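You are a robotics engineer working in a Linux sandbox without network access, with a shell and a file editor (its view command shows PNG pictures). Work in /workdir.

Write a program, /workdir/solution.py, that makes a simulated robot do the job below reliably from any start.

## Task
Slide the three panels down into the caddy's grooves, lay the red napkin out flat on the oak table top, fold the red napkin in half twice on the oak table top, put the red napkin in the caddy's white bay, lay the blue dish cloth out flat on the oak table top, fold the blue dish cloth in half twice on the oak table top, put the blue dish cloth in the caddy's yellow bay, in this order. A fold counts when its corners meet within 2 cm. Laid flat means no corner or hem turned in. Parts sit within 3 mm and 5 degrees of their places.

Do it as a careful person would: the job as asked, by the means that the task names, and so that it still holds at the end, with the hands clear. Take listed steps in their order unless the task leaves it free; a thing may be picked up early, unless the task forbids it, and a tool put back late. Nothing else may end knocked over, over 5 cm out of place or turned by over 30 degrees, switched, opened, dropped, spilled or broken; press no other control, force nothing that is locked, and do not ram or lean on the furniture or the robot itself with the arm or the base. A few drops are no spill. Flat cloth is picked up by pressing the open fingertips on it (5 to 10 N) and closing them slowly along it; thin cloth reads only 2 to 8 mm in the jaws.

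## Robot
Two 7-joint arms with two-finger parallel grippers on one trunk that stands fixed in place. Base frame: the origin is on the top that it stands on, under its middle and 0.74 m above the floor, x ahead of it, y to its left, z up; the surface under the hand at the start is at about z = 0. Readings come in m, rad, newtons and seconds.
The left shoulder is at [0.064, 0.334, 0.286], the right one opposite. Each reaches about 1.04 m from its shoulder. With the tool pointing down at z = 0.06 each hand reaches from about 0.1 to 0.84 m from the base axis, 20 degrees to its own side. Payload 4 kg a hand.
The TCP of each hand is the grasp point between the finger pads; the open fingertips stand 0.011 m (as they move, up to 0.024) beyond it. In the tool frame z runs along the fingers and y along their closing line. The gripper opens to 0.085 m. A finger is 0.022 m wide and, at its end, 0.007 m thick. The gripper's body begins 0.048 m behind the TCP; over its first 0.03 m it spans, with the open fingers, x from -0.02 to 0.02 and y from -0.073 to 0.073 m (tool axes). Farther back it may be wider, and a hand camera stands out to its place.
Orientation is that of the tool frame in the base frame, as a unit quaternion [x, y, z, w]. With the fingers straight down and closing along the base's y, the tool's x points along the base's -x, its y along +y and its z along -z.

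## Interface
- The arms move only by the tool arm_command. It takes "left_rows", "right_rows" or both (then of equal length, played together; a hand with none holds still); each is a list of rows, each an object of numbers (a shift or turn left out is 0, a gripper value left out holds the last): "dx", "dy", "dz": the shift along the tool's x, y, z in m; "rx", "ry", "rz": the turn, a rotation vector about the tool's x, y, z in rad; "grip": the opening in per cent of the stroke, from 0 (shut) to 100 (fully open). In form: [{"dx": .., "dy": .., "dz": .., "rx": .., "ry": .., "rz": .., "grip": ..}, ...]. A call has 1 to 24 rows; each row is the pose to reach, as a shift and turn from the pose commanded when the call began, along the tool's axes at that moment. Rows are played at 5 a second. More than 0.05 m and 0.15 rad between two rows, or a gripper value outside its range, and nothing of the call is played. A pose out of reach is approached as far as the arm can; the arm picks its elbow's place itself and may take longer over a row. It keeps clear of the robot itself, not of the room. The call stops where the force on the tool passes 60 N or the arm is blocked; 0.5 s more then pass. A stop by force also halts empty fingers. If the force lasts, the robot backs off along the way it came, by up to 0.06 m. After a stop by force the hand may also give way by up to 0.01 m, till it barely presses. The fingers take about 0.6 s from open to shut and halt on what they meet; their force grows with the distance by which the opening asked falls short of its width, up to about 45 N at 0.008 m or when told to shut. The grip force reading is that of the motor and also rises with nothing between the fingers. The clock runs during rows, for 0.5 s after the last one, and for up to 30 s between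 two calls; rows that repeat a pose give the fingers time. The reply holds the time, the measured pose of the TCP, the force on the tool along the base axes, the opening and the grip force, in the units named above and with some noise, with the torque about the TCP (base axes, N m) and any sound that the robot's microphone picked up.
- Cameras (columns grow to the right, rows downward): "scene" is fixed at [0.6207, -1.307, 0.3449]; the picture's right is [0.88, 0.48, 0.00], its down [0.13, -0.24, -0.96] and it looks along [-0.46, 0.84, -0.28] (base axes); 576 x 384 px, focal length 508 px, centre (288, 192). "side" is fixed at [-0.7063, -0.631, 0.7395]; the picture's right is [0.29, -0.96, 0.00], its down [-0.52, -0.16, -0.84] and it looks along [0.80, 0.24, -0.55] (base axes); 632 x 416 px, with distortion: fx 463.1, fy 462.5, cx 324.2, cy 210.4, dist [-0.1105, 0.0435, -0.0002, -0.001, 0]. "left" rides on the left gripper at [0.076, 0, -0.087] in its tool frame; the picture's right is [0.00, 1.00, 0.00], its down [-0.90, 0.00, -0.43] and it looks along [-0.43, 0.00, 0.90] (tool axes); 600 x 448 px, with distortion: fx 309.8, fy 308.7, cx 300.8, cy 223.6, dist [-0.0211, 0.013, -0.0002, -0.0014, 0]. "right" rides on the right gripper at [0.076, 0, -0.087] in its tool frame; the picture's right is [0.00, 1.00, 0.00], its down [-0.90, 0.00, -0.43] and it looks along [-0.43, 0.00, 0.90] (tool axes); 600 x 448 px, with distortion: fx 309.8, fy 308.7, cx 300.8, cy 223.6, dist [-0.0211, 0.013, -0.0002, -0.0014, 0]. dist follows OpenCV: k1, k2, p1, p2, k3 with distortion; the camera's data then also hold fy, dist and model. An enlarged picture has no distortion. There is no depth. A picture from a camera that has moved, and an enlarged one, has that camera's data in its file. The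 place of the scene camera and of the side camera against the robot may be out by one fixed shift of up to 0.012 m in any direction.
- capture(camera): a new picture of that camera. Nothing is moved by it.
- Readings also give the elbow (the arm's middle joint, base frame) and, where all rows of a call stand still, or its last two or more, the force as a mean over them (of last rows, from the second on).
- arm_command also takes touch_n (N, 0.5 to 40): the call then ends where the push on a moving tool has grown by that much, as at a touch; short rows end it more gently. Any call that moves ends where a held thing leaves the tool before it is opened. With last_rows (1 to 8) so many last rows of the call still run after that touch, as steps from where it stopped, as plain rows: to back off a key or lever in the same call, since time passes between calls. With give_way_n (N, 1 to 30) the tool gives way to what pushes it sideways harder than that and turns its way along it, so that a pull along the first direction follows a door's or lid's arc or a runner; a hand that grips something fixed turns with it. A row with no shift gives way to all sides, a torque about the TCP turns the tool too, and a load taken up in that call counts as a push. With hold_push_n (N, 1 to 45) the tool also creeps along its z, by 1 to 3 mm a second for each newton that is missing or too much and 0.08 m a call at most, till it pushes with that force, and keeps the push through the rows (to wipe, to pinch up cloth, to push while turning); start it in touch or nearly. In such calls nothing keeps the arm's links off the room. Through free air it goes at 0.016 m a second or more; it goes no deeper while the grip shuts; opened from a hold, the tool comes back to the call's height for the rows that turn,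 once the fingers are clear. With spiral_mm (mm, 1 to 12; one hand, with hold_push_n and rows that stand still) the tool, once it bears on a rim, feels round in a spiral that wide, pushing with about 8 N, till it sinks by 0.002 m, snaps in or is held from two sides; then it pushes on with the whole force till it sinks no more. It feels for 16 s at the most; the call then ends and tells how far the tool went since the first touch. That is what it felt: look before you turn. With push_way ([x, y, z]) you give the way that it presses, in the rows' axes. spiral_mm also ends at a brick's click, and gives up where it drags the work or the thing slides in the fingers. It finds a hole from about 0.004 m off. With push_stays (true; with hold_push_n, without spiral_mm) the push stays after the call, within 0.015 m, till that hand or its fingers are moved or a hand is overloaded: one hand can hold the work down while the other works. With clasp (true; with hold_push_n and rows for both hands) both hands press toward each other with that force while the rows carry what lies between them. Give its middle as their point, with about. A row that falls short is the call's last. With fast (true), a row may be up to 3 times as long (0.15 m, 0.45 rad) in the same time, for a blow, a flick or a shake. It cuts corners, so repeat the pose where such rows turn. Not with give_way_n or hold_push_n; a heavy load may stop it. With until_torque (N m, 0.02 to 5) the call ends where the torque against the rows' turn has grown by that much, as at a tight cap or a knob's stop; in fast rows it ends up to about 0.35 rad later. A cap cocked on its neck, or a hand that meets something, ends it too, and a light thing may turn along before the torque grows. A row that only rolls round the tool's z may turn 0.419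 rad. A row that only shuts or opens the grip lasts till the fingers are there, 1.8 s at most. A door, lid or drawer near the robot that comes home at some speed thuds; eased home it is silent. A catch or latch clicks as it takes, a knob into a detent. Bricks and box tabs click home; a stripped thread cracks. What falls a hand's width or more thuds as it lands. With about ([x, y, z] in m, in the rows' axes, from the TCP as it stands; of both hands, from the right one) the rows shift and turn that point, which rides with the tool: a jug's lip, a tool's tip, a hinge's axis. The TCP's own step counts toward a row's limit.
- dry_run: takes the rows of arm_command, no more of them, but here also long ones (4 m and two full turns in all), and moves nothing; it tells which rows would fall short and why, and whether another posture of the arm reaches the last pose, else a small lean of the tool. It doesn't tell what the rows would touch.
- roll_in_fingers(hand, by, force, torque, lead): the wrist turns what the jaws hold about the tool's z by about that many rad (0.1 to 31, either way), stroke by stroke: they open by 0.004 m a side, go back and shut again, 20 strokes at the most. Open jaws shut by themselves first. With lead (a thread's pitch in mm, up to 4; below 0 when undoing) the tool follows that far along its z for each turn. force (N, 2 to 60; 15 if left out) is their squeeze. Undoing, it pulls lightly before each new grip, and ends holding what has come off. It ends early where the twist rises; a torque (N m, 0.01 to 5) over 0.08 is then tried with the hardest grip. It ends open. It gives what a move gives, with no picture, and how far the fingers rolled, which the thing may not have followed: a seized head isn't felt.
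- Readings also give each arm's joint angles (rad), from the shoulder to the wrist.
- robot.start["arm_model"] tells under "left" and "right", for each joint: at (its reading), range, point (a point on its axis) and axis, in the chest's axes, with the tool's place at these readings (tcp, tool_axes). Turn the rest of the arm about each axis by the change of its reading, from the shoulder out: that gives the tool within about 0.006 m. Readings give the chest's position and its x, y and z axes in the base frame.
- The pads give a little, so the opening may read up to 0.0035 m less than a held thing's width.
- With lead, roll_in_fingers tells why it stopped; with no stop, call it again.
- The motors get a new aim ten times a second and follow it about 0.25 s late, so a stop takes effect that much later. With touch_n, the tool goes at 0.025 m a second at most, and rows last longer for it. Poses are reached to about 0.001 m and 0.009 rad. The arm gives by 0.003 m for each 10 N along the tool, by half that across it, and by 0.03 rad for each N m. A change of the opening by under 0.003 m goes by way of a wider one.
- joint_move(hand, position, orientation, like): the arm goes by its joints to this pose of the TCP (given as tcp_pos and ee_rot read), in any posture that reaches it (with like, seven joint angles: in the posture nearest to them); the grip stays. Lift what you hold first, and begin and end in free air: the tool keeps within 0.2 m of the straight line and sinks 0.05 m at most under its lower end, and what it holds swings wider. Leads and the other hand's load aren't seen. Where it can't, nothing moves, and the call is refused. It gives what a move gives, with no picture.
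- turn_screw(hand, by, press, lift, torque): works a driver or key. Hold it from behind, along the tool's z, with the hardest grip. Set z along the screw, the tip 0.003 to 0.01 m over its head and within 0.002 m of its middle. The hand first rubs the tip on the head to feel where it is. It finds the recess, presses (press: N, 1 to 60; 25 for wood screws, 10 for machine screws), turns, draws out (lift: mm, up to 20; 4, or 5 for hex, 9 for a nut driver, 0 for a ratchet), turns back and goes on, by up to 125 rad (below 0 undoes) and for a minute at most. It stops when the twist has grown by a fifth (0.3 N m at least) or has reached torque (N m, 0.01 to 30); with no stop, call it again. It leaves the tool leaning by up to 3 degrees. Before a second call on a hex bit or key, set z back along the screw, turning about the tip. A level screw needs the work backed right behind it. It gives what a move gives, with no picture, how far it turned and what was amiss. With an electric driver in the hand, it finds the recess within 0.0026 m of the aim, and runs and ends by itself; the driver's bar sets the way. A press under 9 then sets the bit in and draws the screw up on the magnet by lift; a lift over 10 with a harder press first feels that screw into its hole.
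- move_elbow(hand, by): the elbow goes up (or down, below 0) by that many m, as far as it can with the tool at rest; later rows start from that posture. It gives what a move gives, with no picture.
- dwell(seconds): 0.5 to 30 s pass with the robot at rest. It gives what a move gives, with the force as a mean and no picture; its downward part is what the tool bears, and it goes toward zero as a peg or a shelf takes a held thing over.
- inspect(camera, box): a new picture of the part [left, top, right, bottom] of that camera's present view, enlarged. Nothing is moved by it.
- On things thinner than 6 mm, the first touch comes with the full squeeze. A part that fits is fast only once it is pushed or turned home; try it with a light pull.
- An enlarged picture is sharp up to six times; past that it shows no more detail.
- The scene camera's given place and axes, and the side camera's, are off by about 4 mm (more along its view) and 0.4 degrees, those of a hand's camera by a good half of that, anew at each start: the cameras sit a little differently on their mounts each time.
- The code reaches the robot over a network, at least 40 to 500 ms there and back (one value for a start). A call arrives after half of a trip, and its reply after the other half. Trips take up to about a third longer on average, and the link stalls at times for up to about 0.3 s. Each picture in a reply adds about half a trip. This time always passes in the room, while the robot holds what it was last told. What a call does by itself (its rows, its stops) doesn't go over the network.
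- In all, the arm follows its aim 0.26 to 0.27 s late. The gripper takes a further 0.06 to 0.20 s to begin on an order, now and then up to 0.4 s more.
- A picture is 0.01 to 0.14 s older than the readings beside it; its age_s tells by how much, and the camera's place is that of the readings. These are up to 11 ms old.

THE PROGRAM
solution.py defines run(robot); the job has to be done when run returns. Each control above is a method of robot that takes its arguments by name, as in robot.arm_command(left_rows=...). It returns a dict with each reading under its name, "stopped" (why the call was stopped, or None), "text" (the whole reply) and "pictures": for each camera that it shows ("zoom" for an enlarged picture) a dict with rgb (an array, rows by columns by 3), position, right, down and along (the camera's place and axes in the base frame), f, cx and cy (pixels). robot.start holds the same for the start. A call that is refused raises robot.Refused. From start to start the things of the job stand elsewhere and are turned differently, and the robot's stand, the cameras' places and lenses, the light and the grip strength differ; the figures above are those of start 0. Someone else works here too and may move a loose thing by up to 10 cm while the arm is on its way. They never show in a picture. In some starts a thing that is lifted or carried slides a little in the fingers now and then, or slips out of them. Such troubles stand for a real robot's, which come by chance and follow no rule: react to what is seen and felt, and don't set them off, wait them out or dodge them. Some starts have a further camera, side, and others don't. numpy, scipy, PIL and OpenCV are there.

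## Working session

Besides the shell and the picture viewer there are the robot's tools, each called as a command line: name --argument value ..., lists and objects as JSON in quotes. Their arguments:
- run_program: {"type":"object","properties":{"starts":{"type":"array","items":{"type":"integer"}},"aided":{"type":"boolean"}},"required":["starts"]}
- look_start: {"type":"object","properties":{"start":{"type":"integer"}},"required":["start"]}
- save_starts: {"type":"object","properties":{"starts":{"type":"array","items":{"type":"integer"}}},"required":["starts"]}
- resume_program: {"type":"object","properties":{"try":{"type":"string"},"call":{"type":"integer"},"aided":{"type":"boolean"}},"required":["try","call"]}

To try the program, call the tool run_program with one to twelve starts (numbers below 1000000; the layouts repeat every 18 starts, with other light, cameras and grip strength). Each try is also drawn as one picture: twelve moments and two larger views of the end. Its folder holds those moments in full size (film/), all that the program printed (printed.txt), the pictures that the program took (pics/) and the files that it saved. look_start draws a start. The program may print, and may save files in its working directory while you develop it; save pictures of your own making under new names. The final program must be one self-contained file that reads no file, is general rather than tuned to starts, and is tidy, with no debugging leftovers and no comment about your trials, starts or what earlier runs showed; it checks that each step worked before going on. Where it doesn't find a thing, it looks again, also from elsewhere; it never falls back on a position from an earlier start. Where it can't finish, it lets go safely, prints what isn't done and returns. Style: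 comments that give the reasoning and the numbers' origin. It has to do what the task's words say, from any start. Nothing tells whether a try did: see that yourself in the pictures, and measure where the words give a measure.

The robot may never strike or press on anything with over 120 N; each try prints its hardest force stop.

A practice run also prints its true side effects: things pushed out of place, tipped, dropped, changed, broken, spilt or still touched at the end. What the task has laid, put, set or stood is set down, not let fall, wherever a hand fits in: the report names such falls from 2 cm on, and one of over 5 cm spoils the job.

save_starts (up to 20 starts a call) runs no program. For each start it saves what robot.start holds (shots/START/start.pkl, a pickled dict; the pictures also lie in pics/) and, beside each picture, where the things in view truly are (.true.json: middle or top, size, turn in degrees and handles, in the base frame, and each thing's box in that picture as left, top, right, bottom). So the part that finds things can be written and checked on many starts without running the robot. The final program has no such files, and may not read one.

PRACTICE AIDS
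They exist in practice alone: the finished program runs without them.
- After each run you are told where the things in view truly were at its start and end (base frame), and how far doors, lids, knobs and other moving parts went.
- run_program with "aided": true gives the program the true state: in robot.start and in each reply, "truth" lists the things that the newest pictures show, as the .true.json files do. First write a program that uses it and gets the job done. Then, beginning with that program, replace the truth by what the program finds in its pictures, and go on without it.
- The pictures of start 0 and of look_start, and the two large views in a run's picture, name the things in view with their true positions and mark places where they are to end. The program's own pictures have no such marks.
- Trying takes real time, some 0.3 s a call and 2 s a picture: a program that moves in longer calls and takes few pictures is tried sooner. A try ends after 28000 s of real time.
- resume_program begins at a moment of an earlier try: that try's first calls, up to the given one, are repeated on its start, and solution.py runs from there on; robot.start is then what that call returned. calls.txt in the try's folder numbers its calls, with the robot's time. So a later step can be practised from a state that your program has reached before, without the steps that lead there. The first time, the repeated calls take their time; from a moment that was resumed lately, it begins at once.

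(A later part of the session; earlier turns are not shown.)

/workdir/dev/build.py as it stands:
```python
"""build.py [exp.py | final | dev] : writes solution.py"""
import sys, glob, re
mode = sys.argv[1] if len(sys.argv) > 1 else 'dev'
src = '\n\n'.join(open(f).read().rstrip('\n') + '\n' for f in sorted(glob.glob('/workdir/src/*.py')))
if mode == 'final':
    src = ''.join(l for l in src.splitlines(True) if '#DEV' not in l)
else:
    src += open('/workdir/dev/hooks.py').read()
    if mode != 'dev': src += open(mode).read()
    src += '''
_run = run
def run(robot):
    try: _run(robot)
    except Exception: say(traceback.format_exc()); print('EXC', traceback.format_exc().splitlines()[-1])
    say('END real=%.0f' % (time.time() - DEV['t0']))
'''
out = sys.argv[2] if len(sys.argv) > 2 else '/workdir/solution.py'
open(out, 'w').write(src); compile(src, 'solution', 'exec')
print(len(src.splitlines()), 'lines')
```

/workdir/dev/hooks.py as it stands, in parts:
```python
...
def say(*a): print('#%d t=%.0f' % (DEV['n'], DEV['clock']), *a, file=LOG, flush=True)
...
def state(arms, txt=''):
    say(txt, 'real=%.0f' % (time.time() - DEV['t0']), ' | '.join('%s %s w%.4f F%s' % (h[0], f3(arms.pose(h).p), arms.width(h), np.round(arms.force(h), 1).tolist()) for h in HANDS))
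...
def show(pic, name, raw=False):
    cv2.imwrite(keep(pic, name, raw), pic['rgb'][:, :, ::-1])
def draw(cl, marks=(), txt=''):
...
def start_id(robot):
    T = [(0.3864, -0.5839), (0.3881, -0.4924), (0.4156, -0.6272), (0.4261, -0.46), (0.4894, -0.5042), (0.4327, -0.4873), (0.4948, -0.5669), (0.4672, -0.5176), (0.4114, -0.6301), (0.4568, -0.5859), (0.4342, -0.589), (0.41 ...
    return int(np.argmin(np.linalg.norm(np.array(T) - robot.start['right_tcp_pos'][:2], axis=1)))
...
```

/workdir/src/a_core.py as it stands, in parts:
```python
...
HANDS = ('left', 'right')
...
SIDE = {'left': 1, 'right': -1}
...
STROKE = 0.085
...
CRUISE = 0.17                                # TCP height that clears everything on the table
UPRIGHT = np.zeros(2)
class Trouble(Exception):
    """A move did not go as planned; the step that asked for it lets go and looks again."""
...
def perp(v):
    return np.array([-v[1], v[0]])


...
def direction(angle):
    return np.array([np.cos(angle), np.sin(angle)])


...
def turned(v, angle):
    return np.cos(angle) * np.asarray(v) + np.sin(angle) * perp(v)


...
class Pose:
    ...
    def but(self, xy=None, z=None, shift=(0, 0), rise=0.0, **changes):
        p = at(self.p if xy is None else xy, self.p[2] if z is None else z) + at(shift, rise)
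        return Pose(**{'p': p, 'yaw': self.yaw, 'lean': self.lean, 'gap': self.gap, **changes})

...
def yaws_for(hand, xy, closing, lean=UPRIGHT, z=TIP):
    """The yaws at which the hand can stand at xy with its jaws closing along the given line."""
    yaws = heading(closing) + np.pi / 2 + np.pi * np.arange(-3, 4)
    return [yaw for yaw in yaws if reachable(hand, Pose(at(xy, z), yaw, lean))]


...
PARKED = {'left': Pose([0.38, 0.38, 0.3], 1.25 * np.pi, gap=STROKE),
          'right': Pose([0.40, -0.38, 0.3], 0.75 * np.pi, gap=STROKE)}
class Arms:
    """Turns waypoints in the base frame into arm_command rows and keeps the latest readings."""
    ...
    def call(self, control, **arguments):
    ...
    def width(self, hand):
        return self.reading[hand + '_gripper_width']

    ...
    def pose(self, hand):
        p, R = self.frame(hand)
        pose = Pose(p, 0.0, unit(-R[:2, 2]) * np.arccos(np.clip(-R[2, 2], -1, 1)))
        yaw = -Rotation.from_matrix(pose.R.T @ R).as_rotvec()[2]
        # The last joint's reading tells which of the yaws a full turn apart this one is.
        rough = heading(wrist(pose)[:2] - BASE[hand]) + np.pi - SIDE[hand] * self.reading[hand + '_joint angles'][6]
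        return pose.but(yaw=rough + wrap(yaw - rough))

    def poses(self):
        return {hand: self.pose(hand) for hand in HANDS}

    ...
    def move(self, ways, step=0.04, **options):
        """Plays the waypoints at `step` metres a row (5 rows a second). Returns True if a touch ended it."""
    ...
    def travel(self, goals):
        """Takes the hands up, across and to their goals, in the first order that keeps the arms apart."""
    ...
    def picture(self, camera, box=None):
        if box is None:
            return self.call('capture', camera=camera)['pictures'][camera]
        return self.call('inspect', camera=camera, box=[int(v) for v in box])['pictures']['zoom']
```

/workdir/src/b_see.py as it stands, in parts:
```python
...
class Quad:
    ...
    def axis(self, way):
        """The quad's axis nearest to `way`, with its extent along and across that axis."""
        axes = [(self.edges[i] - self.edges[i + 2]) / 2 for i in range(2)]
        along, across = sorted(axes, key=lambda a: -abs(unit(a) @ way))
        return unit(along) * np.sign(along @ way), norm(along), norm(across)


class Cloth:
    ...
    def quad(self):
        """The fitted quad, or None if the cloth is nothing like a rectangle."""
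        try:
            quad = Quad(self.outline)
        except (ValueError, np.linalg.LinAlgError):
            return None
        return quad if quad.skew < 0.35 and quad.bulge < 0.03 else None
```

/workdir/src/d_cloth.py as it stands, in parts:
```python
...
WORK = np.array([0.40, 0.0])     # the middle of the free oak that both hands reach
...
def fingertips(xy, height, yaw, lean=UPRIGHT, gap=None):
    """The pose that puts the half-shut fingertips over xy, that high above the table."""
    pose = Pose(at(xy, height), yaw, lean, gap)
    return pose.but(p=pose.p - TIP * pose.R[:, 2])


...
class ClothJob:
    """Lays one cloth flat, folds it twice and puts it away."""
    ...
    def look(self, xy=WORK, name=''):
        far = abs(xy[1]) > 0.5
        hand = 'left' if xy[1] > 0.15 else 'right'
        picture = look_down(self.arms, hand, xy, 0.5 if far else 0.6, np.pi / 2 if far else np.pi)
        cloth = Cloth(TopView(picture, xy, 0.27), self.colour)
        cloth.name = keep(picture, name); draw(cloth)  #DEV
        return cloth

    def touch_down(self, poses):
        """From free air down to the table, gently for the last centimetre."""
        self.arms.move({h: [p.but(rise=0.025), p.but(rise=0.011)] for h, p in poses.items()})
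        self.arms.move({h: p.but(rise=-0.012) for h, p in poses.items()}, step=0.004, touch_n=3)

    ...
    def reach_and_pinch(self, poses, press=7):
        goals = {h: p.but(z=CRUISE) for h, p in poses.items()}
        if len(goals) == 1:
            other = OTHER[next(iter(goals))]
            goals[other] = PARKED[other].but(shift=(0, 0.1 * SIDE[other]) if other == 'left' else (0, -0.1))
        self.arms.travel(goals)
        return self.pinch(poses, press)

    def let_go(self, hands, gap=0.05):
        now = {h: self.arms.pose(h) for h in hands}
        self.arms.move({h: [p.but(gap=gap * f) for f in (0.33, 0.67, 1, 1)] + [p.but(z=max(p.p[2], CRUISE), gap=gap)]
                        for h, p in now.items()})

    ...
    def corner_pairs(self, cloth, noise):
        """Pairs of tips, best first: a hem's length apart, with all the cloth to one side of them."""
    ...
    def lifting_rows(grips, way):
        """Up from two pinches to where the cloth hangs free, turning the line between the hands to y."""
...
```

View /workdir/dev/v/a.jpg

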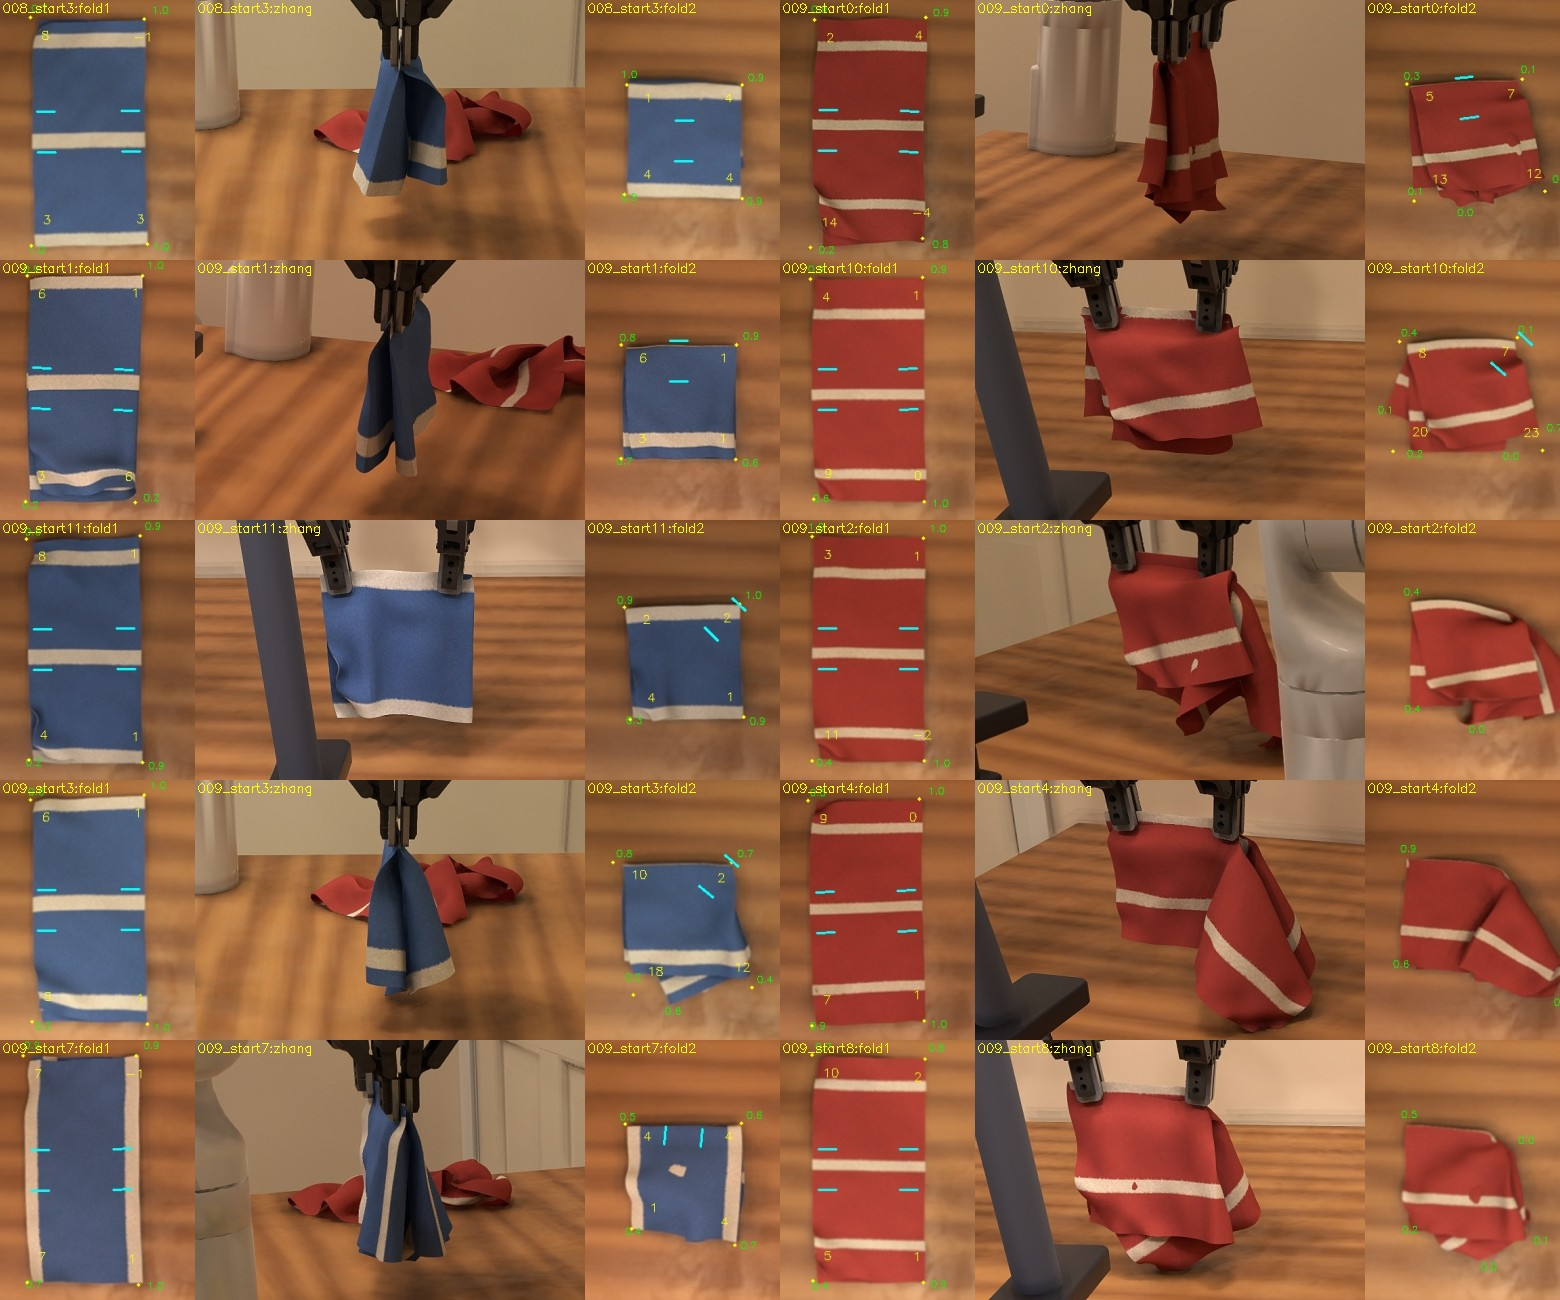

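```bash
cd /workdir
cat > dev/exp8.py <<'EOF'

def safely(job, f, *args):
    try: return f(*args)
    except Trouble as t:
        say('TROUBLE', t)
        a = job.arms; held = [h for h in HANDS if a.width(h) < 0.02]
        if held:
            a.move({h: a.pose(h).but(z=min(a.pose(h).p[2], 0.05)) for h in held}); job.let_go(held)

class Job(ClothJob):
    kind = 'D'; offset = 0.0
    def grip(s, tip, other, cloth):
        d = tip.inward
        if s.kind == 'D': return tip.p + 0.023 * d, d, 0.054
        if s.kind == 'P': return tip.p + 0.040 * d, d, 0.060
        if s.kind == 'Q': return tip.p + 0.050 * d, d, 0.066
    def plan_lift(self, cloth, a, b):
        plans = []
        body = np.sign((cloth.centre - a.p) @ perp(a.p - b.p))
        for tips, way in (((a, b), body), ((b, a), -body)):
            G = [self.grip(tips[0], tips[1], cloth), self.grip(tips[1], tips[0], cloth)]
            for left in yaws_for('left', *G[0][:2]):
                for right in yaws_for('right', *G[1][:2]):
                    grips = {'left': fingertips(G[0][0], 0, left, gap=G[0][2]), 'right': fingertips(G[1][0], 0, right, gap=G[1][2])}
                    ways, turn, twist = self.lifting_rows(grips, way)
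                    if turn > 2.1: continue
                    stages = [grips, {h: grips[h].but(z=CRUISE) for h in HANDS}] + [{h: ways[h][i] for h in HANDS} for i in (3, 6, -1)]
                    room = min(map(clearance, stages))
                    if room > 0.015: plans.append((0.5 * turn + 2 * twist + 20 * max(0, 0.05 - room), grips, ways, way))
        return min(plans, key=lambda plan: plan[0], default=None)
    def spread(self, cloth, noise=0.0):
        plan = next(filter(None, (self.plan_lift(cloth, a, b) for a, b in self.corner_pairs(cloth, noise)[:4])), None)
        if plan is None: return False
        _, grips, ways, way = plan; a = self.arms
        draw(cloth, [(g.p[:2], perp(direction(g.yaw)), g.gap) for g in grips.values()], self.kind)
        if len(self.reach_and_pinch(grips)) < 2: raise Trouble('a pinch missed ' + self.kind)
        a.move(ways, step=0.048)
        a.move({h: ways[h][-1].but(xy=(ways[h][-1].p[0], WORK[1] + SIDE[h] * 0.19)) for h in HANDS}, step=0.004, touch_n=2)
        state(a, 'taut'); now = a.poses(); half = (now['left'].p[1] - now['right'].p[1]) / 2 - 0.003
        F = lambda h, x, y, z, gap=None, lean=UPRIGHT: fingertips(WORK + (way * x, SIDE[h] * (half + y)), z, now[h].yaw, lean, gap)
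        both = lambda f, **kw: a.move({h: f(h) for h in HANDS}, **kw)
        out = np.array([0.707, 0.707]); w = grips['left'].gap; back = 0.008
        both(lambda h: [F(h, -0.18, 0, 0.285), F(h, 0.065, 0, 0.025), F(h, 0.095, 0, 0.02), F(h, 0.09, -0.005, 0.008)], step=0.03)
        both(lambda h: F(h, 0.088, -0.007, -0.012), step=0.004, touch_n=2); q = a.poses()
        S = lambda h, v, gap: q[h].but(shift=(way * v[0], SIDE[h] * v[1]), gap=gap)
        end = (w / 2 + 1.3 * back) * out + [0.02, 0.008]
        both(lambda h: [q[h]] + [S(h, out * w / 2 * i / 5, w * i / 5) for i in range(1, 6)] + [S(h, end, w)], step=0.01, hold_push_n=4)
        self.let_go_at = [a.pose(h).p[:2] for h in HANDS]; self.way = way
        both(lambda h: a.pose(h).but(z=CRUISE))
        return True
    def plan_fold(self, quad, way, target):
        quad.centre = quad.centre - self.offset * way
        return ClothJob.plan_fold(self, quad, way, target)

VAR = {  # gap, press, rows, inset, lean, closing angle from the edge
 'a50p8': (0.05, 8, 5, 0.022, 0.13, 0), 'b85p8': (0.085, 8, 10, 0.022, 0.13, 0), 'c50p22': (0.05, 22, 5, 0.022, 0.13, 0), 'd85p22': (0.085, 22, 10, 0.022, 0.13, 0),
 'e65p3': (0.065, 3, 8, 0.022, 0.13, 0), 'fslow': (0.065, 8, 20, 0.022, 0.0, 0), 'gover': (0.065, 8, 8, 0.004, 0.0, 0), 'hcorner': (0.065, 8, 8, 0.011, 0.2, 0),
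 'iscoop': (0.066, 8, 8, 0.025, 0.05, 90), 'jscoop45': (0.066, 8, 8, 0.012, 0.05, 45)}

def trial(job, cl, name, along):
    a = job.arms; h = 'left'; gap, press, n, inset, lean, ang = VAR[name]
    q = cl.quad(); u, length, breadth = q.axis(X); out = perp(u)
    mid = q.centre + along * u; near = np.abs((cl.outline - mid) @ u) < 0.025
    edge = np.median([d for d in (cl.outline[near] - mid) @ out if d > 0.03])
    spot = mid + (edge - inset) * out; closing = turned(u, np.radians(ang))
    yaw = min(yaws_for(h, spot, closing), key=lambda y: direction(y) @ (out + 0.1 * u))
    g = fingertips(spot, 0, yaw, lean * (out if ang == 0 else closing), gap)
    draw(cl, [(spot, closing, gap)], name)
    a.travel({h: g.but(z=CRUISE), 'right': PARKED['right']}); job.touch_down({h: g})
    a.call('arm_command', left_rows=[{'grip': 100 * gap / STROKE * f} for f in [1, 1] + ([1, 1, 1] if press > 10 else []) + list(np.linspace(1, 0, n + 1)[1:])][:24], hold_push_n=press)
    w0 = a.width(h); p = a.pose(h)
    a.move({h: [p.but(rise=0.04)] * 2}, step=0.015)
    say('TRIAL', job.colour, 'ledge' if job.offset else 'even', name, 'w %.1f %.1f' % (1000 * w0, 1000 * a.width(h)))
    z = a.picture(h, [150, 120, 450, 420]); show(z, 'z_%s_%.1f' % (name, 1000 * a.width(h)))
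    a.move({h: p.but(rise=0.006)}, step=0.015); a.move({h: p.but(rise=-0.012)}, step=0.004, touch_n=2); p = a.pose(h)
    a.move({h: [p] + [p.but(gap=gap * i / 6) for i in (1, 2, 3, 4, 5, 6, 6)]}, hold_push_n=4)
    a.move({h: a.pose(h).but(z=CRUISE)})

def run(robot):
    a = Arms(robot); k = start_id(robot); colour = 'red' if k % 4 != 3 else 'blue'; job = Job(a, colour)
    if colour == 'blue': WORK[1] = -0.04
    for i in range(4):
        cl = job.look(np.array([0.37, 0.25] if colour == 'red' else [0.35, -0.8]), 'first')
        if not cl.area: break
        safely(job, job.drag_out, cl)
        if job.let_go_at: break
    cl = job.look(WORK, 'it'); missed = False
    for i in range(7):
        q = cl.quad(); good = cl.area > 0.058
        if q is not None and q.sides.min() > 0.26 and q.missing.max() < (14 if i < 3 else 30) / 1000: break
        job.kind = 'PQ'[(i + k) % 2] if good and not missed else 'D'
        r = safely(job, job.spread, cl, 0.0 if good else 0.03 * i); missed = r is None
        if r is False: safely(job, job.drag_out, cl)
        cl = job.look(WORK, 'g_' + job.kind if r else 'it')
    if cl.quad() is None: return
    job.offset = 0.006 if k % 3 == 2 else 0.0
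    safely(job, job.fold, cl, -Y, WORK)
    names = list(VAR)
    if job.offset: names = ['hcorner', 'gover', 'hcorner', 'iscoop', 'hcorner', 'gover', 'jscoop45', 'hcorner', 'b85p8']
    else: names = [names[(k * 7 + 3 * j) % 10] for j in range(10)]
    for j, name in enumerate(names):
        cl = job.look(WORK, 'strip')
        if cl.quad() is None or cl.area > 0.05: break
        safely(job, trial, job, cl, name, [0, 0.07, -0.07][j % 3])
    job.look(WORK, 'strip')
EOF
python3 dev/build.py dev/exp8.py; cat dev/mock.py | head -60
```

```text
804 lines
"""kinematic stand-in for the robot: mock.py start picfile... (pictures are handed out in turn for look_down)"""
import sys, os, pickle, numpy as np, cv2, importlib.util
from scipy.spatial.transform import Rotation as Rot
class Refused(Exception): pass
class Robot:
    Refused = Refused
    def __init__(s, k, pics):
        s.start = pickle.load(open(f'/workdir/shots/{k}/start.pkl', 'rb')); s.r = dict(s.start); s.pics = pics; s.i = 0
    def arm_command(s, touch_n=None, hold_push_n=None, **kw):
        stopped = None; r = dict(s.r); n = 0
        for h, y0, sg in (('left', .33, 1), ('right', -.33, -1)):
            rows = kw.get(h + '_rows')
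            if not rows: continue
            assert 1 <= len(rows) <= 24; n = len(rows)
            p0 = np.array(r[h + '_tcp_pos']); R0 = Rot.from_quat(r[h + '_ee_rot']); lp, lR = p0, R0
            for row in rows:
                p = p0 + R0.apply([row.get(k, 0) for k in ('dx', 'dy', 'dz')]); R = R0 * Rot.from_rotvec([row.get(k, 0) for k in ('rx', 'ry', 'rz')])
                if np.linalg.norm(p - lp) > 0.05 or (lR.inv() * R).magnitude() > 0.15: raise Refused('step %s %s' % (np.linalg.norm(p - lp), (lR.inv() * R).magnitude()))
                if p[2] < 0.024 and touch_n: p[2] = 0.025; stopped = 'as much as was asked'
                M = R.as_matrix(); w = p - 0.3095 * M[:, 2]; d = np.linalg.norm(w - [0.06, y0, 0.286])
                if not 0.25 < d < 0.725: print('REACH', h, p.round(3), round(d, 3))
                if p[2] < 0.021: print('LOW', h, p.round(3))
                w0 = lp - 0.3095 * lR.as_matrix()[:, 2]
                dy = -(lR.inv() * R).as_rotvec()[2] - (np.arctan2(w[1] - y0, w[0] - .06) - np.arctan2(w0[1] - y0, w0[0] - .06))
                j = list(r[h + '_joint angles']); j[6] -= sg * dy; r[h + '_joint angles'] = j
                if abs(j[6]) > 3.12: print('J7', h, p.round(3), round(j[6], 2))
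                if 'grip' in row: r[h + '_gripper_width'] = max(0.002, row['grip'] * 0.00085)
                lp, lR = p, R
            r[h + '_tcp_pos'] = lp.tolist(); r[h + '_ee_rot'] = lR.as_quat().tolist()
        r['clock'] += n / 5 + 0.8; r['stopped'] = stopped; r['text'] = ''; s.r = r
        return r
    def inspect(s, camera, box):
        f = s.pics[min(s.i, len(s.pics) - 1)]
        if box == [122, 0, 478, 266]: s.i += 1
        p = pickle.load(open(f, 'rb'))
        if p['rgb'].ndim < 3: p['rgb'] = cv2.imdecode(p['rgb'], 1)
        return dict(pictures=dict(zoom=p), text='', stopped=None)
os.makedirs('/tmp/mock', exist_ok=True); pics = [os.path.abspath(f) for f in sys.argv[2:]]; os.chdir('/tmp/mock'); os.system('rm -f *')
spec = importlib.util.spec_from_file_location('sol', '/workdir/solution.py'); m = importlib.util.module_from_spec(spec); spec.loader.exec_module(m)
m.run(Robot(int(sys.argv[1]), pics)); print(open('log.txt').read()[-3500:])
```

```bash
cd /workdir && R=runs/009_start0; python3 dev/mock.py 0 $R/p001* $R/p006* $R/p020* $R/p026* $R/p028* 2>&1 | cut -c1-170 | tail -40; ls $R/*.pkl
```

```text
REACH left [0.272 0.211 0.025] 0.248
REACH left [0.266 0.214 0.025] 0.241
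REACH right [ 0.272 -0.211  0.025] 0.248
REACH right [ 0.266 -0.214  0.025] 0.241
REACH left [0.272 0.211 0.025] 0.248
REACH left [0.266 0.214 0.025] 0.241
REACH right [ 0.272 -0.211  0.025] 0.248
REACH right [ 0.266 -0.214  0.025] 0.241
REACH left [0.272 0.211 0.025] 0.248
REACH left [0.266 0.214 0.025] 0.241
REACH right [ 0.272 -0.211  0.025] 0.248
REACH right [ 0.266 -0.214  0.025] 0.241
#8 t=16 pinched real=1 l [0.353, 0.174, 0.025] w0.0020 F[0.6, 0.4, 0.4] | r [0.4, -0.48, 0.3] w0.0850 F[0.1, -0.4, 0.5]
#18 t=38 pinched real=1 l [0.336, 0.124, 0.025] w0.0020 F[0.6, 0.4, 0.4] | r [0.325, -0.07, 0.025] w0.0020 F[0.1, -0.4, 0.5]
#21 t=49 taut real=1 l [0.58, 0.19, 0.345] w0.0020 F[0.6, 0.4, 0.4] | r [0.58, -0.19, 0.345] w0.0020 F[0.1, -0.4, 0.5]
#32 t=73 pinched real=2 l [0.503, 0.09, 0.025] w0.0020 F[0.6, 0.4, 0.4] | r [0.508, -0.093, 0.025] w0.0020 F[0.1, -0.4, 0.5]
#35 t=84 taut real=2 l [0.22, 0.19, 0.345] w0.0020 F[0.6, 0.4, 0.4] | r [0.22, -0.19, 0.345] w0.0020 F[0.1, -0.4, 0.5]
#46 t=110 pinched real=3 l [0.512, 0.092, 0.025] w0.0020 F[0.6, 0.4, 0.4] | r [0.515, -0.098, 0.025] w0.0020 F[0.1, -0.4, 0.5]
#49 t=121 taut real=3 l [0.22, 0.19, 0.345] w0.0020 F[0.6, 0.4, 0.4] | r [0.22, -0.19, 0.345] w0.0020 F[0.1, -0.4, 0.5]
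#60 t=147 pinched real=4 l [0.28, -0.042, 0.025] w0.0020 F[0.6, 0.4, 0.4] | r [0.518, -0.042, 0.025] w0.0020 F[0.1, -0.4, 0.5]
#62 t=156 taut real=4 l [0.58, 0.19, 0.345] w0.0020 F[0.6, 0.4, 0.4] | r [0.58, -0.19, 0.345] w0.0020 F[0.1, -0.4, 0.5]
#74 t=185 pinched real=5 l [0.28, -0.042, 0.025] w0.0020 F[0.6, 0.4, 0.4] | r [0.518, -0.042, 0.025] w0.0020 F[0.1, -0.4, 0.5]
#76 t=195 taut real=5 l [0.58, 0.19, 0.345] w0.0020 F[0.6, 0.4, 0.4] | r [0.58, -0.19, 0.345] w0.0020 F[0.1, -0.4, 0.5]
#88 t=224 pinched real=6 l [0.28, -0.042, 0.025] w0.0020 F[0.6, 0.4, 0.4] | r [0.518, -0.042, 0.025] w0.0020 F[0.1, -0.4, 0.5]
#90 t=233 taut real=6 l [0.58, 0.19, 0.345] w0.0020 F[0.6, 0.4, 0.4] | r [0.58, -0.19, 0.345] w0.0020 F[0.1, -0.4, 0.5]
#102 t=262 pinched real=7 l [0.28, -0.042, 0.025] w0.0020 F[0.6, 0.4, 0.4] | r [0.518, -0.042, 0.025] w0.0020 F[0.1, -0.4, 0.5]
#104 t=271 taut real=7 l [0.58, 0.19, 0.345] w0.0020 F[0.6, 0.4, 0.4] | r [0.58, -0.19, 0.345] w0.0020 F[0.1, -0.4, 0.5]
#117 t=303 pinched real=8 l [0.283, 0.005, 0.025] w0.0020 F[0.6, 0.4, 0.4] | r [0.515, 0.017, 0.025] w0.0020 F[0.1, -0.4, 0.5]
#130 t=331 TRIAL red even a50p8 w 2.0 2.0
#143 t=354 TRIAL red even d85p22 w 2.0 2.0
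#156 t=375 TRIAL red even gover w 2.0 2.0
#169 t=398 TRIAL red even jscoop45 w 2.0 2.0
#182 t=421 TRIAL red even c50p22 w 2.0 2.0
#195 t=445 TRIAL red even fslow w 2.0 2.0
#208 t=467 TRIAL red even iscoop w 2.0 2.0
#221 t=489 TRIAL red even b85p8 w 2.0 2.0
#234 t=511 TRIAL red even e65p3 w 2.0 2.0
#247 t=533 TRIAL red even hcorner w 2.0 2.0
#255 t=544 END real=13

runs/009_start0/p001_first.pkl
runs/009_start0/p002_it.pkl
runs/009_start0/p004_it.pkl
runs/009_start0/p006_it.pkl
runs/009_start0/p008_g_Dsaw.pkl
runs/009_start0/p014_g_Ssaw.pkl
runs/009_start0/p020_g_Spoa.pkl
runs/009_start0/p025_it.pkl
runs/009_start0/p026_it.pkl
runs/009_start0/p028_fold1.pkl
runs/009_start0/p030_fold2.pkl
runs/009_start0/p032_fT1.pkl
```

run_program --starts '[0,1,2,3,4,5,6,7,8,9,10,12]'

```text
start 0: the program ran to its end; ended at 428 s after 147 calls; force stops 1, the hardest at 67 N; side effects: none; picture: runs/010_start0/film.png
truly, at the start (base frame, m): linen caddy middle [0.188, -0.547, 0.02], turned -83.0 degrees; caddy panel middle [0.091, -0.759, 0.043], turned -19.0 degrees; caddy panel middle [0.076, -0.802, 0.043], turned -19.0 degrees; caddy panel middle [0.061, -0.846, 0.043], turned -19.0 degrees; red napkin middle [0.369, 0.272, 0.014]; oak table top top [0.33, -0.28, 0.0], turned 90.0 degrees; caddy's white bay top [0.091, -0.56, 0.008], turned -83.0 degrees; blue dish cloth middle [0.403, -0.829, 0.019]; caddy's yellow bay top [0.285, -0.535, 0.008], turned -83.0 degrees
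truly, at the end (base frame, m): linen caddy middle [0.188, -0.547, 0.02], turned -83.0 degrees; caddy panel middle [0.091, -0.759, 0.043], turned -19.0 degrees; caddy panel middle [0.076, -0.802, 0.043], turned -19.0 degrees; caddy panel middle [0.061, -0.846, 0.043], turned -19.0 degrees; red napkin middle [0.418, 0.031, 0.007]; oak table top top [0.33, -0.28, 0.0], turned 90.0 degrees; caddy's white bay top [0.091, -0.56, 0.008], turned -83.0 degrees; blue dish cloth middle [0.403, -0.829, 0.019]; caddy's yellow bay top [0.285, -0.535, 0.008], turned -83.0 degrees
truly, parts that move: white praline box right front ear turns from 90 (shut) to 0 (open) degrees: -0 at the start, -0 to -0 on the way, -0 at the end; white praline box right side turns from 90 (shut) to 0 (open) degrees: 0 at the start, 0 to 0 on the way, 0 at the end

start 1: the program ran to its end; ended at 306 s after 105 calls; force stops 0; side effects: none; picture: runs/010_start1/film.png
truly, at the start (base frame, m): linen caddy middle [0.19, -0.547, 0.02], turned -84.0 degrees; caddy panel middle [0.091, -0.776, 0.043], turned 9.0 degrees; caddy panel middle [0.098, -0.821, 0.043], turned 9.0 degrees; caddy panel middle [0.105, -0.867, 0.043], turned 9.0 degrees; red napkin middle [0.362, 0.302, 0.015]; oak table top top [0.33, -0.28, 0.0], turned 90.0 degrees; caddy's white bay top [0.093, -0.557, 0.008], turned -84.0 degrees; blue dish cloth middle [0.375, -0.843, 0.019]; caddy's yellow bay top [0.287, -0.537, 0.008], turned -84.0 degrees
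truly, at the end (base frame, m): linen caddy middle [0.19, -0.547, 0.02], turned -84.0 degrees; caddy panel middle [0.091, -0.776, 0.043], turned 9.0 degrees; caddy panel middle [0.098, -0.821, 0.043], turned 9.0 degrees; caddy panel middle [0.105, -0.867, 0.043], turned 9.0 degrees; red napkin middle [0.409, 0.191, 0.007]; oak table top top [0.33, -0.28, 0.0], turned 90.0 degrees; caddy's white bay top [0.093, -0.557, 0.008], turned -84.0 degrees; blue dish cloth middle [0.375, -0.843, 0.019]; caddy's yellow bay top [0.287, -0.537, 0.008], turned -84.0 degrees

start 2: the program ran to its end; ended at 469 s after 192 calls; force stops 0; side effects: none; picture: runs/010_start2/film.png
truly, at the start (base frame, m): linen caddy middle [0.203, -0.557, 0.02], turned -81.0 degrees; caddy panel middle [0.105, -0.768, 0.043], turned -2.0 degrees; caddy panel middle [0.104, -0.814, 0.043], turned -2.0 degrees; caddy panel middle [0.102, -0.86, 0.043], turned -2.0 degrees; red napkin middle [0.389, 0.311, 0.014]; oak table top top [0.33, -0.28, 0.0], turned 90.0 degrees; caddy's white bay top [0.106, -0.572, 0.008], turned -81.0 degrees; blue dish cloth middle [0.337, -0.821, 0.017]; caddy's yellow bay top [0.299, -0.543, 0.008], turned -81.0 degrees; slotted stand middle [0.104, -0.814, 0.012], turned -92.0 degrees
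truly, at the end (base frame, m): linen caddy middle [0.203, -0.557, 0.02], turned -81.0 degrees; caddy panel middle [0.105, -0.768, 0.043], turned -2.0 degrees; caddy panel middle [0.104, -0.814, 0.043], turned -2.0 degrees; caddy panel middle [0.102, -0.86, 0.043], turned -2.0 degrees; red napkin middle [0.4, 0.05, 0.007]; oak table top top [0.33, -0.28, 0.0], turned 90.0 degrees; caddy's white bay top [0.106, -0.572, 0.008], turned -81.0 degrees; blue dish cloth middle [0.337, -0.821, 0.017]; caddy's yellow bay top [0.299, -0.543, 0.008], turned -81.0 degrees
truly, parts that move: white praline box front wall turns from 90 (shut) to 0 (open) degrees: -0 at the start, -0 to -0 on the way, -0 at the end; white praline box inner wall turns from 90 (shut) to 0 (open) degrees: 0 at the start, 0 to 0 on the way, 0 at the end; white praline box wall top turns from 90 (shut) to 0 (open) degrees: -0 at the start, -0 to -0 on the way, -0 at the end; white praline box right front ear turns from 90 (shut) to 0 (open) degrees: -0 at the start, -0 to -0 on the way, -0 at the end; white praline box right side turns from 90 (shut) to 0 (open) degrees: 0 at the start, 0 to 0 on the way, 0 at the end

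start 3: the program ran to its end; ended at 374 s after 147 calls; force stops 0; side effects: none; picture: runs/010_start3/film.png
truly, at the start (base frame, m): linen caddy middle [0.165, -0.546, 0.02], turned -90.0 degrees; caddy panel middle [0.071, -0.73, 0.043], turned 18.0 degrees; caddy panel middle [0.085, -0.774, 0.043], turned 18.0 degrees; caddy panel middle [0.099, -0.818, 0.043], turned 18.0 degrees; red napkin middle [0.329, 0.259, 0.014]; oak table top top [0.33, -0.23, 0.0], turned 90.0 degrees; caddy's white bay top [0.068, -0.547, 0.008], turned -90.0 degrees; blue dish cloth middle [0.364, -0.823, 0.017]; caddy's yellow bay top [0.263, -0.546, 0.008], turned -90.0 degrees
truly, at the end (base frame, m): linen caddy middle [0.165, -0.546, 0.02], turned -90.0 degrees; caddy panel middle [0.071, -0.73, 0.043], turned 18.0 degrees; caddy panel middle [0.085, -0.774, 0.043], turned 18.0 degrees; caddy panel middle [0.099, -0.818, 0.043], turned 18.0 degrees; red napkin middle [0.329, 0.259, 0.014]; oak table top top [0.33, -0.23, 0.0], turned 90.0 degrees; caddy's white bay top [0.068, -0.547, 0.008], turned -90.0 degrees; blue dish cloth middle [0.43, -0.001, 0.008]; caddy's yellow bay top [0.263, -0.546, 0.008], turned -90.0 degrees
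truly, parts that move: door lever turns from 0 (shut) to 40 (open) degrees: -0 at the start, -0 to -0 on the way, -0 at the end; white praline box right front ear turns from 90 (shut) to 0 (open) degrees: -0 at the start, -0 to -0 on the way, -0 at the end; white praline box right side turns from 90 (shut) to 0 (open) degrees: 0 at the start, 0 to 0 on the way, 0 at the end; white praline box right back ear turns from 90 (shut) to 0 (open) degrees: 0 at the start, 0 to 0 on the way, 0 at the end

start 4: the program ran to its end; ended at 287 s after 108 calls; force stops 0; side effects: none; picture: runs/010_start4/film.png
truly, at the start (base frame, m): linen caddy middle [0.175, -0.536, 0.02], turned -83.0 degrees; caddy panel middle [0.088, -0.745, 0.043], turned -21.0 degrees; caddy panel middle [0.071, -0.788, 0.043], turned -21.0 degrees; caddy panel middle [0.054, -0.831, 0.043], turned -21.0 degrees; red napkin middle [0.37, 0.282, 0.018]; oak table top top [0.33, -0.28, 0.0], turned 90.0 degrees; caddy's white bay top [0.078, -0.548, 0.008], turned -83.0 degrees; blue dish cloth middle [0.343, -0.813, 0.019]; caddy's yellow bay top [0.272, -0.523, 0.008], turned -83.0 degrees
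truly, at the end (base frame, m): linen caddy middle [0.175, -0.536, 0.02], turned -83.0 degrees; caddy panel middle [0.088, -0.745, 0.043], turned -21.0 degrees; caddy panel middle [0.071, -0.788, 0.043], turned -21.0 degrees; caddy panel middle [0.054, -0.831, 0.043], turned -21.0 degrees; red napkin middle [0.334, 0.003, 0.006]; oak table top top [0.33, -0.28, 0.0], turned 90.0 degrees; caddy's white bay top [0.078, -0.548, 0.008], turned -83.0 degrees; blue dish cloth middle [0.343, -0.813, 0.019]; caddy's yellow bay top [0.272, -0.523, 0.008], turned -83.0 degrees
truly, parts that move: white praline box front wall turns from 90 (shut) to 0 (open) degrees: -0 at the start, -0 to -0 on the way, -0 at the end; white praline box wall top turns from 90 (shut) to 0 (open) degrees: -0 at the start, -0 to -0 on the way, -0 at the end; white praline box inner wall turns from 90 (shut) to 0 (open) degrees: 0 at the start, 0 to 0 on the way, 0 at the end; white praline box right front ear turns from 90 (shut) to 0 (open) degrees: -0 at the start, -0 to -0 on the way, -0 at the end; white praline box right side turns from 90 (shut) to 0 (open) degrees: 0 at the start, 0 to 0 on the way, 0 at the end; white praline box right back ear turns from 90 (shut) to 0 (open) degrees: 0 at the start, 0 to 0 on the way, 0 at the end

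start 5: the program ran to its end; ended at 403 s after 151 calls; force stops 0; side effects: none; picture: runs/010_start5/film.png
truly, at the start (base frame, m): linen caddy middle [0.187, -0.562, 0.02], turned -96.0 degrees; caddy panel middle [0.079, -0.748, 0.043], turned 7.0 degrees; caddy panel middle [0.084, -0.794, 0.043], turned 7.0 degrees; caddy panel middle [0.089, -0.84, 0.043], turned 7.0 degrees; red napkin middle [0.417, 0.29, 0.013]; oak table top top [0.33, -0.28, 0.0], turned 90.0 degrees; caddy's white bay top [0.09, -0.551, 0.008], turned -96.0 degrees; blue dish cloth middle [0.31, -0.805, 0.022]; caddy's yellow bay top [0.284, -0.573, 0.008], turned -96.0 degrees
truly, at the end (base frame, m): linen caddy middle [0.187, -0.562, 0.02], turned -96.0 degrees; caddy panel middle [0.079, -0.748, 0.043], turned 7.0 degrees; caddy panel middle [0.084, -0.794, 0.043], turned 7.0 degrees; caddy panel middle [0.089, -0.84, 0.043], turned 7.0 degrees; red napkin middle [0.402, 0.026, 0.006]; oak table top top [0.33, -0.28, 0.0], turned 90.0 degrees; caddy's white bay top [0.09, -0.551, 0.008], turned -96.0 degrees; blue dish cloth middle [0.31, -0.805, 0.022]; caddy's yellow bay top [0.284, -0.573, 0.008], turned -96.0 degrees

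start 6: the program ran to its end; ended at 461 s after 177 calls; force stops 0; side effects: none; picture: runs/010_start6/film.png
truly, at the start (base frame, m): linen caddy middle [0.198, -0.524, 0.02], turned -83.0 degrees; caddy panel middle [0.097, -0.75, 0.043], turned -6.0 degrees; caddy panel middle [0.092, -0.795, 0.043], turned -6.0 degrees; caddy panel middle [0.087, -0.841, 0.043], turned -6.0 degrees; red napkin middle [0.336, 0.238, 0.016]; oak table top top [0.33, -0.28, 0.0], turned 90.0 degrees; caddy's white bay top [0.102, -0.536, 0.008], turned -83.0 degrees; blue dish cloth middle [0.331, -0.828, 0.02]; caddy's yellow bay top [0.295, -0.512, 0.008], turned -83.0 degrees
truly, at the end (base frame, m): linen caddy middle [0.198, -0.524, 0.02], turned -83.0 degrees; caddy panel middle [0.097, -0.75, 0.043], turned -6.0 degrees; caddy panel middle [0.092, -0.795, 0.043], turned -6.0 degrees; caddy panel middle [0.087, -0.841, 0.043], turned -6.0 degrees; red napkin middle [0.405, 0.052, 0.005]; oak table top top [0.33, -0.28, 0.0], turned 90.0 degrees; caddy's white bay top [0.102, -0.536, 0.008], turned -83.0 degrees; blue dish cloth middle [0.331, -0.828, 0.02]; caddy's yellow bay top [0.295, -0.512, 0.008], turned -83.0 degrees
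truly, parts that move: white praline box front wall turns from 90 (shut) to 0 (open) degrees: -0 at the start, -0 to -0 on the way, -0 at the end; white praline box inner wall turns from 90 (shut) to 0 (open) degrees: 0 at the start, 0 to 0 on the way, 0 at the end; white praline box right side turns from 90 (shut) to 0 (open) degrees: 0 at the start, 0 to 0 on the way, 0 at the end; white praline box wall top turns from 90 (shut) to 0 (open) degrees: -0 at the start, -0 to -0 on the way, -0 at the end; white praline box right front ear turns from 90 (shut) to 0 (open) degrees: -0 at the start, -0 to -0 on the way, -0 at the end

start 7: the program ran to its end; ended at 166 s after 66 calls; force stops 0; side effects: none; picture: runs/010_start7/film.png
truly, at the start (base frame, m): linen caddy middle [0.2, -0.545, 0.02], turned -90.0 degrees; caddy panel middle [0.069, -0.743, 0.043], turned 7.0 degrees; caddy panel middle [0.075, -0.789, 0.043], turned 7.0 degrees; caddy panel middle [0.081, -0.834, 0.043], turned 7.0 degrees; red napkin middle [0.372, 0.271, 0.013]; oak table top top [0.33, -0.28, 0.0], turned 90.0 degrees; caddy's white bay top [0.103, -0.544, 0.008], turned -90.0 degrees; blue dish cloth middle [0.347, -0.847, 0.022]; caddy's yellow bay top [0.298, -0.545, 0.008], turned -90.0 degrees
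truly, at the end (base frame, m): linen caddy middle [0.2, -0.545, 0.02], turned -90.0 degrees; caddy panel middle [0.069, -0.743, 0.043], turned 7.0 degrees; caddy panel middle [0.075, -0.789, 0.043], turned 7.0 degrees; caddy panel middle [0.081, -0.834, 0.043], turned 7.0 degrees; red napkin middle [0.372, 0.271, 0.013]; oak table top top [0.33, -0.28, 0.0], turned 90.0 degrees; caddy's white bay top [0.103, -0.544, 0.008], turned -90.0 degrees; blue dish cloth middle [0.41, -0.01, 0.005]; caddy's yellow bay top [0.298, -0.545, 0.008], turned -90.0 degrees
truly, parts that move: door lever turns from 0 (shut) to 40 (open) degrees: -0 at the start, -0 to -0 on the way, -0 at the end

start 8: the program ran to its end; ended at 274 s after 109 calls; force stops 0; side effects: none; picture: runs/010_start8/film.png
truly, at the start (base frame, m): linen caddy middle [0.185, -0.554, 0.02], turned -88.0 degrees; caddy panel middle [0.076, -0.759, 0.043], turned 9.0 degrees; caddy panel middle [0.083, -0.804, 0.043], turned 9.0 degrees; caddy panel middle [0.091, -0.85, 0.043], turned 9.0 degrees; red napkin middle [0.335, 0.287, 0.014]; oak table top top [0.33, -0.28, 0.0], turned 90.0 degrees; caddy's white bay top [0.088, -0.558, 0.008], turned -88.0 degrees; blue dish cloth middle [0.362, -0.831, 0.015]; caddy's yellow bay top [0.283, -0.55, 0.008], turned -88.0 degrees
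truly, at the end (base frame, m): linen caddy middle [0.185, -0.554, 0.02], turned -88.0 degrees; caddy panel middle [0.076, -0.759, 0.043], turned 9.0 degrees; caddy panel middle [0.083, -0.804, 0.043], turned 9.0 degrees; caddy panel middle [0.091, -0.85, 0.043], turned 9.0 degrees; red napkin middle [0.39, 0.026, 0.005]; oak table top top [0.33, -0.28, 0.0], turned 90.0 degrees; caddy's white bay top [0.088, -0.558, 0.008], turned -88.0 degrees; blue dish cloth middle [0.362, -0.831, 0.015]; caddy's yellow bay top [0.283, -0.55, 0.008], turned -88.0 degrees
truly, parts that move: white praline box front wall turns from 90 (shut) to 0 (open) degrees: -0 at the start, -0 to -0 on the way, -0 at the end; white praline box inner wall turns from 90 (shut) to 0 (open) degrees: 0 at the start, 0 to 0 on the way, 0 at the end; white praline box wall top turns from 90 (shut) to 0 (open) degrees: -0 at the start, -0 to -0 on the way, -0 at the end; white praline box right side turns from 90 (shut) to 0 (open) degrees: 0 at the start, 0 to 0 on the way, 0 at the end; white praline box right front ear turns from 90 (shut) to 0 (open) degrees: -0 at the start, -0 to -0 on the way, -0 at the end

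start 9: the program ran to its end; ended at 449 s after 150 calls; force stops 2, the hardest at 77 N; side effects: none; picture: runs/010_start9/film.png
truly, at the start (base frame, m): linen caddy middle [0.173, -0.564, 0.02], turned -86.0 degrees; caddy panel middle [0.054, -0.779, 0.043], turned 1.0 degrees; caddy panel middle [0.055, -0.825, 0.043], turned 1.0 degrees; caddy panel middle [0.056, -0.871, 0.043], turned 1.0 degrees; red napkin middle [0.415, 0.24, 0.015]; oak table top top [0.33, -0.28, 0.0], turned 90.0 degrees; caddy's white bay top [0.076, -0.571, 0.008], turned -86.0 degrees; blue dish cloth middle [0.315, -0.845, 0.018]; caddy's yellow bay top [0.271, -0.558, 0.008], turned -86.0 degrees
truly, at the end (base frame, m): linen caddy middle [0.173, -0.564, 0.02], turned -86.0 degrees; caddy panel middle [0.054, -0.779, 0.043], turned 1.0 degrees; caddy panel middle [0.055, -0.825, 0.043], turned 1.0 degrees; caddy panel middle [0.056, -0.871, 0.043], turned 1.0 degrees; red napkin middle [0.409, 0.016, 0.007]; oak table top top [0.33, -0.28, 0.0], turned 90.0 degrees; caddy's white bay top [0.076, -0.571, 0.008], turned -86.0 degrees; blue dish cloth middle [0.315, -0.845, 0.018]; caddy's yellow bay top [0.271, -0.558, 0.008], turned -86.0 degrees

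start 10: the program ran to its end; ended at 365 s after 125 calls; force stops 1, the hardest at 78 N; side effects: none; picture: runs/010_start10/film.png
truly, at the start (base frame, m): linen caddy middle [0.192, -0.543, 0.02], turned -89.0 degrees; caddy panel middle [0.09, -0.777, 0.043], turned -13.0 degrees; caddy panel middle [0.08, -0.822, 0.043], turned -13.0 degrees; caddy panel middle [0.069, -0.867, 0.043], turned -13.0 degrees; red napkin middle [0.359, 0.245, 0.013]; oak table top top [0.33, -0.28, 0.0], turned 90.0 degrees; caddy's white bay top [0.095, -0.545, 0.008], turned -89.0 degrees; blue dish cloth middle [0.346, -0.815, 0.021]; caddy's yellow bay top [0.29, -0.542, 0.008], turned -89.0 degrees
truly, at the end (base frame, m): linen caddy middle [0.192, -0.543, 0.02], turned -89.0 degrees; caddy panel middle [0.09, -0.777, 0.043], turned -13.0 degrees; caddy panel middle [0.08, -0.822, 0.043], turned -13.0 degrees; caddy panel middle [0.069, -0.867, 0.043], turned -13.0 degrees; red napkin middle [0.411, 0.035, 0.006]; oak table top top [0.33, -0.28, 0.0], turned 90.0 degrees; caddy's white bay top [0.095, -0.545, 0.008], turned -89.0 degrees; blue dish cloth middle [0.346, -0.815, 0.021]; caddy's yellow bay top [0.29, -0.542, 0.008], turned -89.0 degrees
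truly, parts that move: white praline box front wall turns from 90 (shut) to 0 (open) degrees: -0 at the start, -0 to -0 on the way, -0 at the end; white praline box wall top turns from 90 (shut) to 0 (open) degrees: -0 at the start, -0 to -0 on the way, -0 at the end; white praline box right front ear turns from 90 (shut) to 0 (open) degrees: -0 at the start, -0 to -0 on the way, -0 at the end; white praline box inner wall turns from 90 (shut) to 0 (open) degrees: 0 at the start, 0 to 0 on the way, 0 at the end; white praline box right side turns from 90 (shut) to 0 (open) degrees: 0 at the start, 0 to 0 on the way, 0 at the end

start 12: the program ran to its end; ended at 359 s after 123 calls; force stops 1, the hardest at 81 N; side effects: none; picture: runs/010_start12/film.png
truly, at the start (base frame, m): linen caddy middle [0.197, -0.573, 0.02], turned -85.0 degrees; caddy panel middle [0.065, -0.765, 0.043], turned -4.0 degrees; caddy panel middle [0.062, -0.811, 0.043], turned -4.0 degrees; caddy panel middle [0.059, -0.856, 0.043], turned -4.0 degrees; red napkin middle [0.396, 0.182, 0.012]; oak table top top [0.33, -0.28, 0.0], turned 90.0 degrees; caddy's white bay top [0.1, -0.581, 0.008], turned -85.0 degrees; blue dish cloth middle [0.322, -0.874, 0.015]; caddy's yellow bay top [0.294, -0.565, 0.008], turned -85.0 degrees
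truly, at the end (base frame, m): linen caddy middle [0.197, -0.573, 0.02], turned -85.0 degrees; caddy panel middle [0.065, -0.765, 0.043], turned -4.0 degrees; caddy panel middle [0.062, -0.811, 0.043], turned -4.0 degrees; caddy panel middle [0.059, -0.856, 0.043], turned -4.0 degrees; red napkin middle [0.425, 0.035, 0.006]; oak table top top [0.33, -0.28, 0.0], turned 90.0 degrees; caddy's white bay top [0.1, -0.581, 0.008], turned -85.0 degrees; blue dish cloth middle [0.322, -0.874, 0.015]; caddy's yellow bay top [0.294, -0.565, 0.008], turned -85.0 degrees
truly, parts that move: white praline box inner wall turns from 90 (shut) to 0 (open) degrees: 0 at the start, 0 to 0 on the way, 0 at the end; white praline box wall top turns from 90 (shut) to 0 (open) degrees: -0 at the start, -0 to -0 on the way, -0 at the end; white praline box back wall turns from 90 (shut) to 0 (open) degrees: -0 at the start, -0 to -0 on the way, -0 at the end; white praline box front wall turns from 90 (shut) to 0 (open) degrees: -0 at the start, -0 to -0 on the way, -0 at the end; white praline box right front ear turns from 90 (shut) to 0 (open) degrees: -0 at the start, -0 to -0 on the way, -0 at the end; white praline box right side turns from 90 (shut) to 0 (open) degrees: 0 at the start, 0 to 0 on the way, 0 at the end
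```

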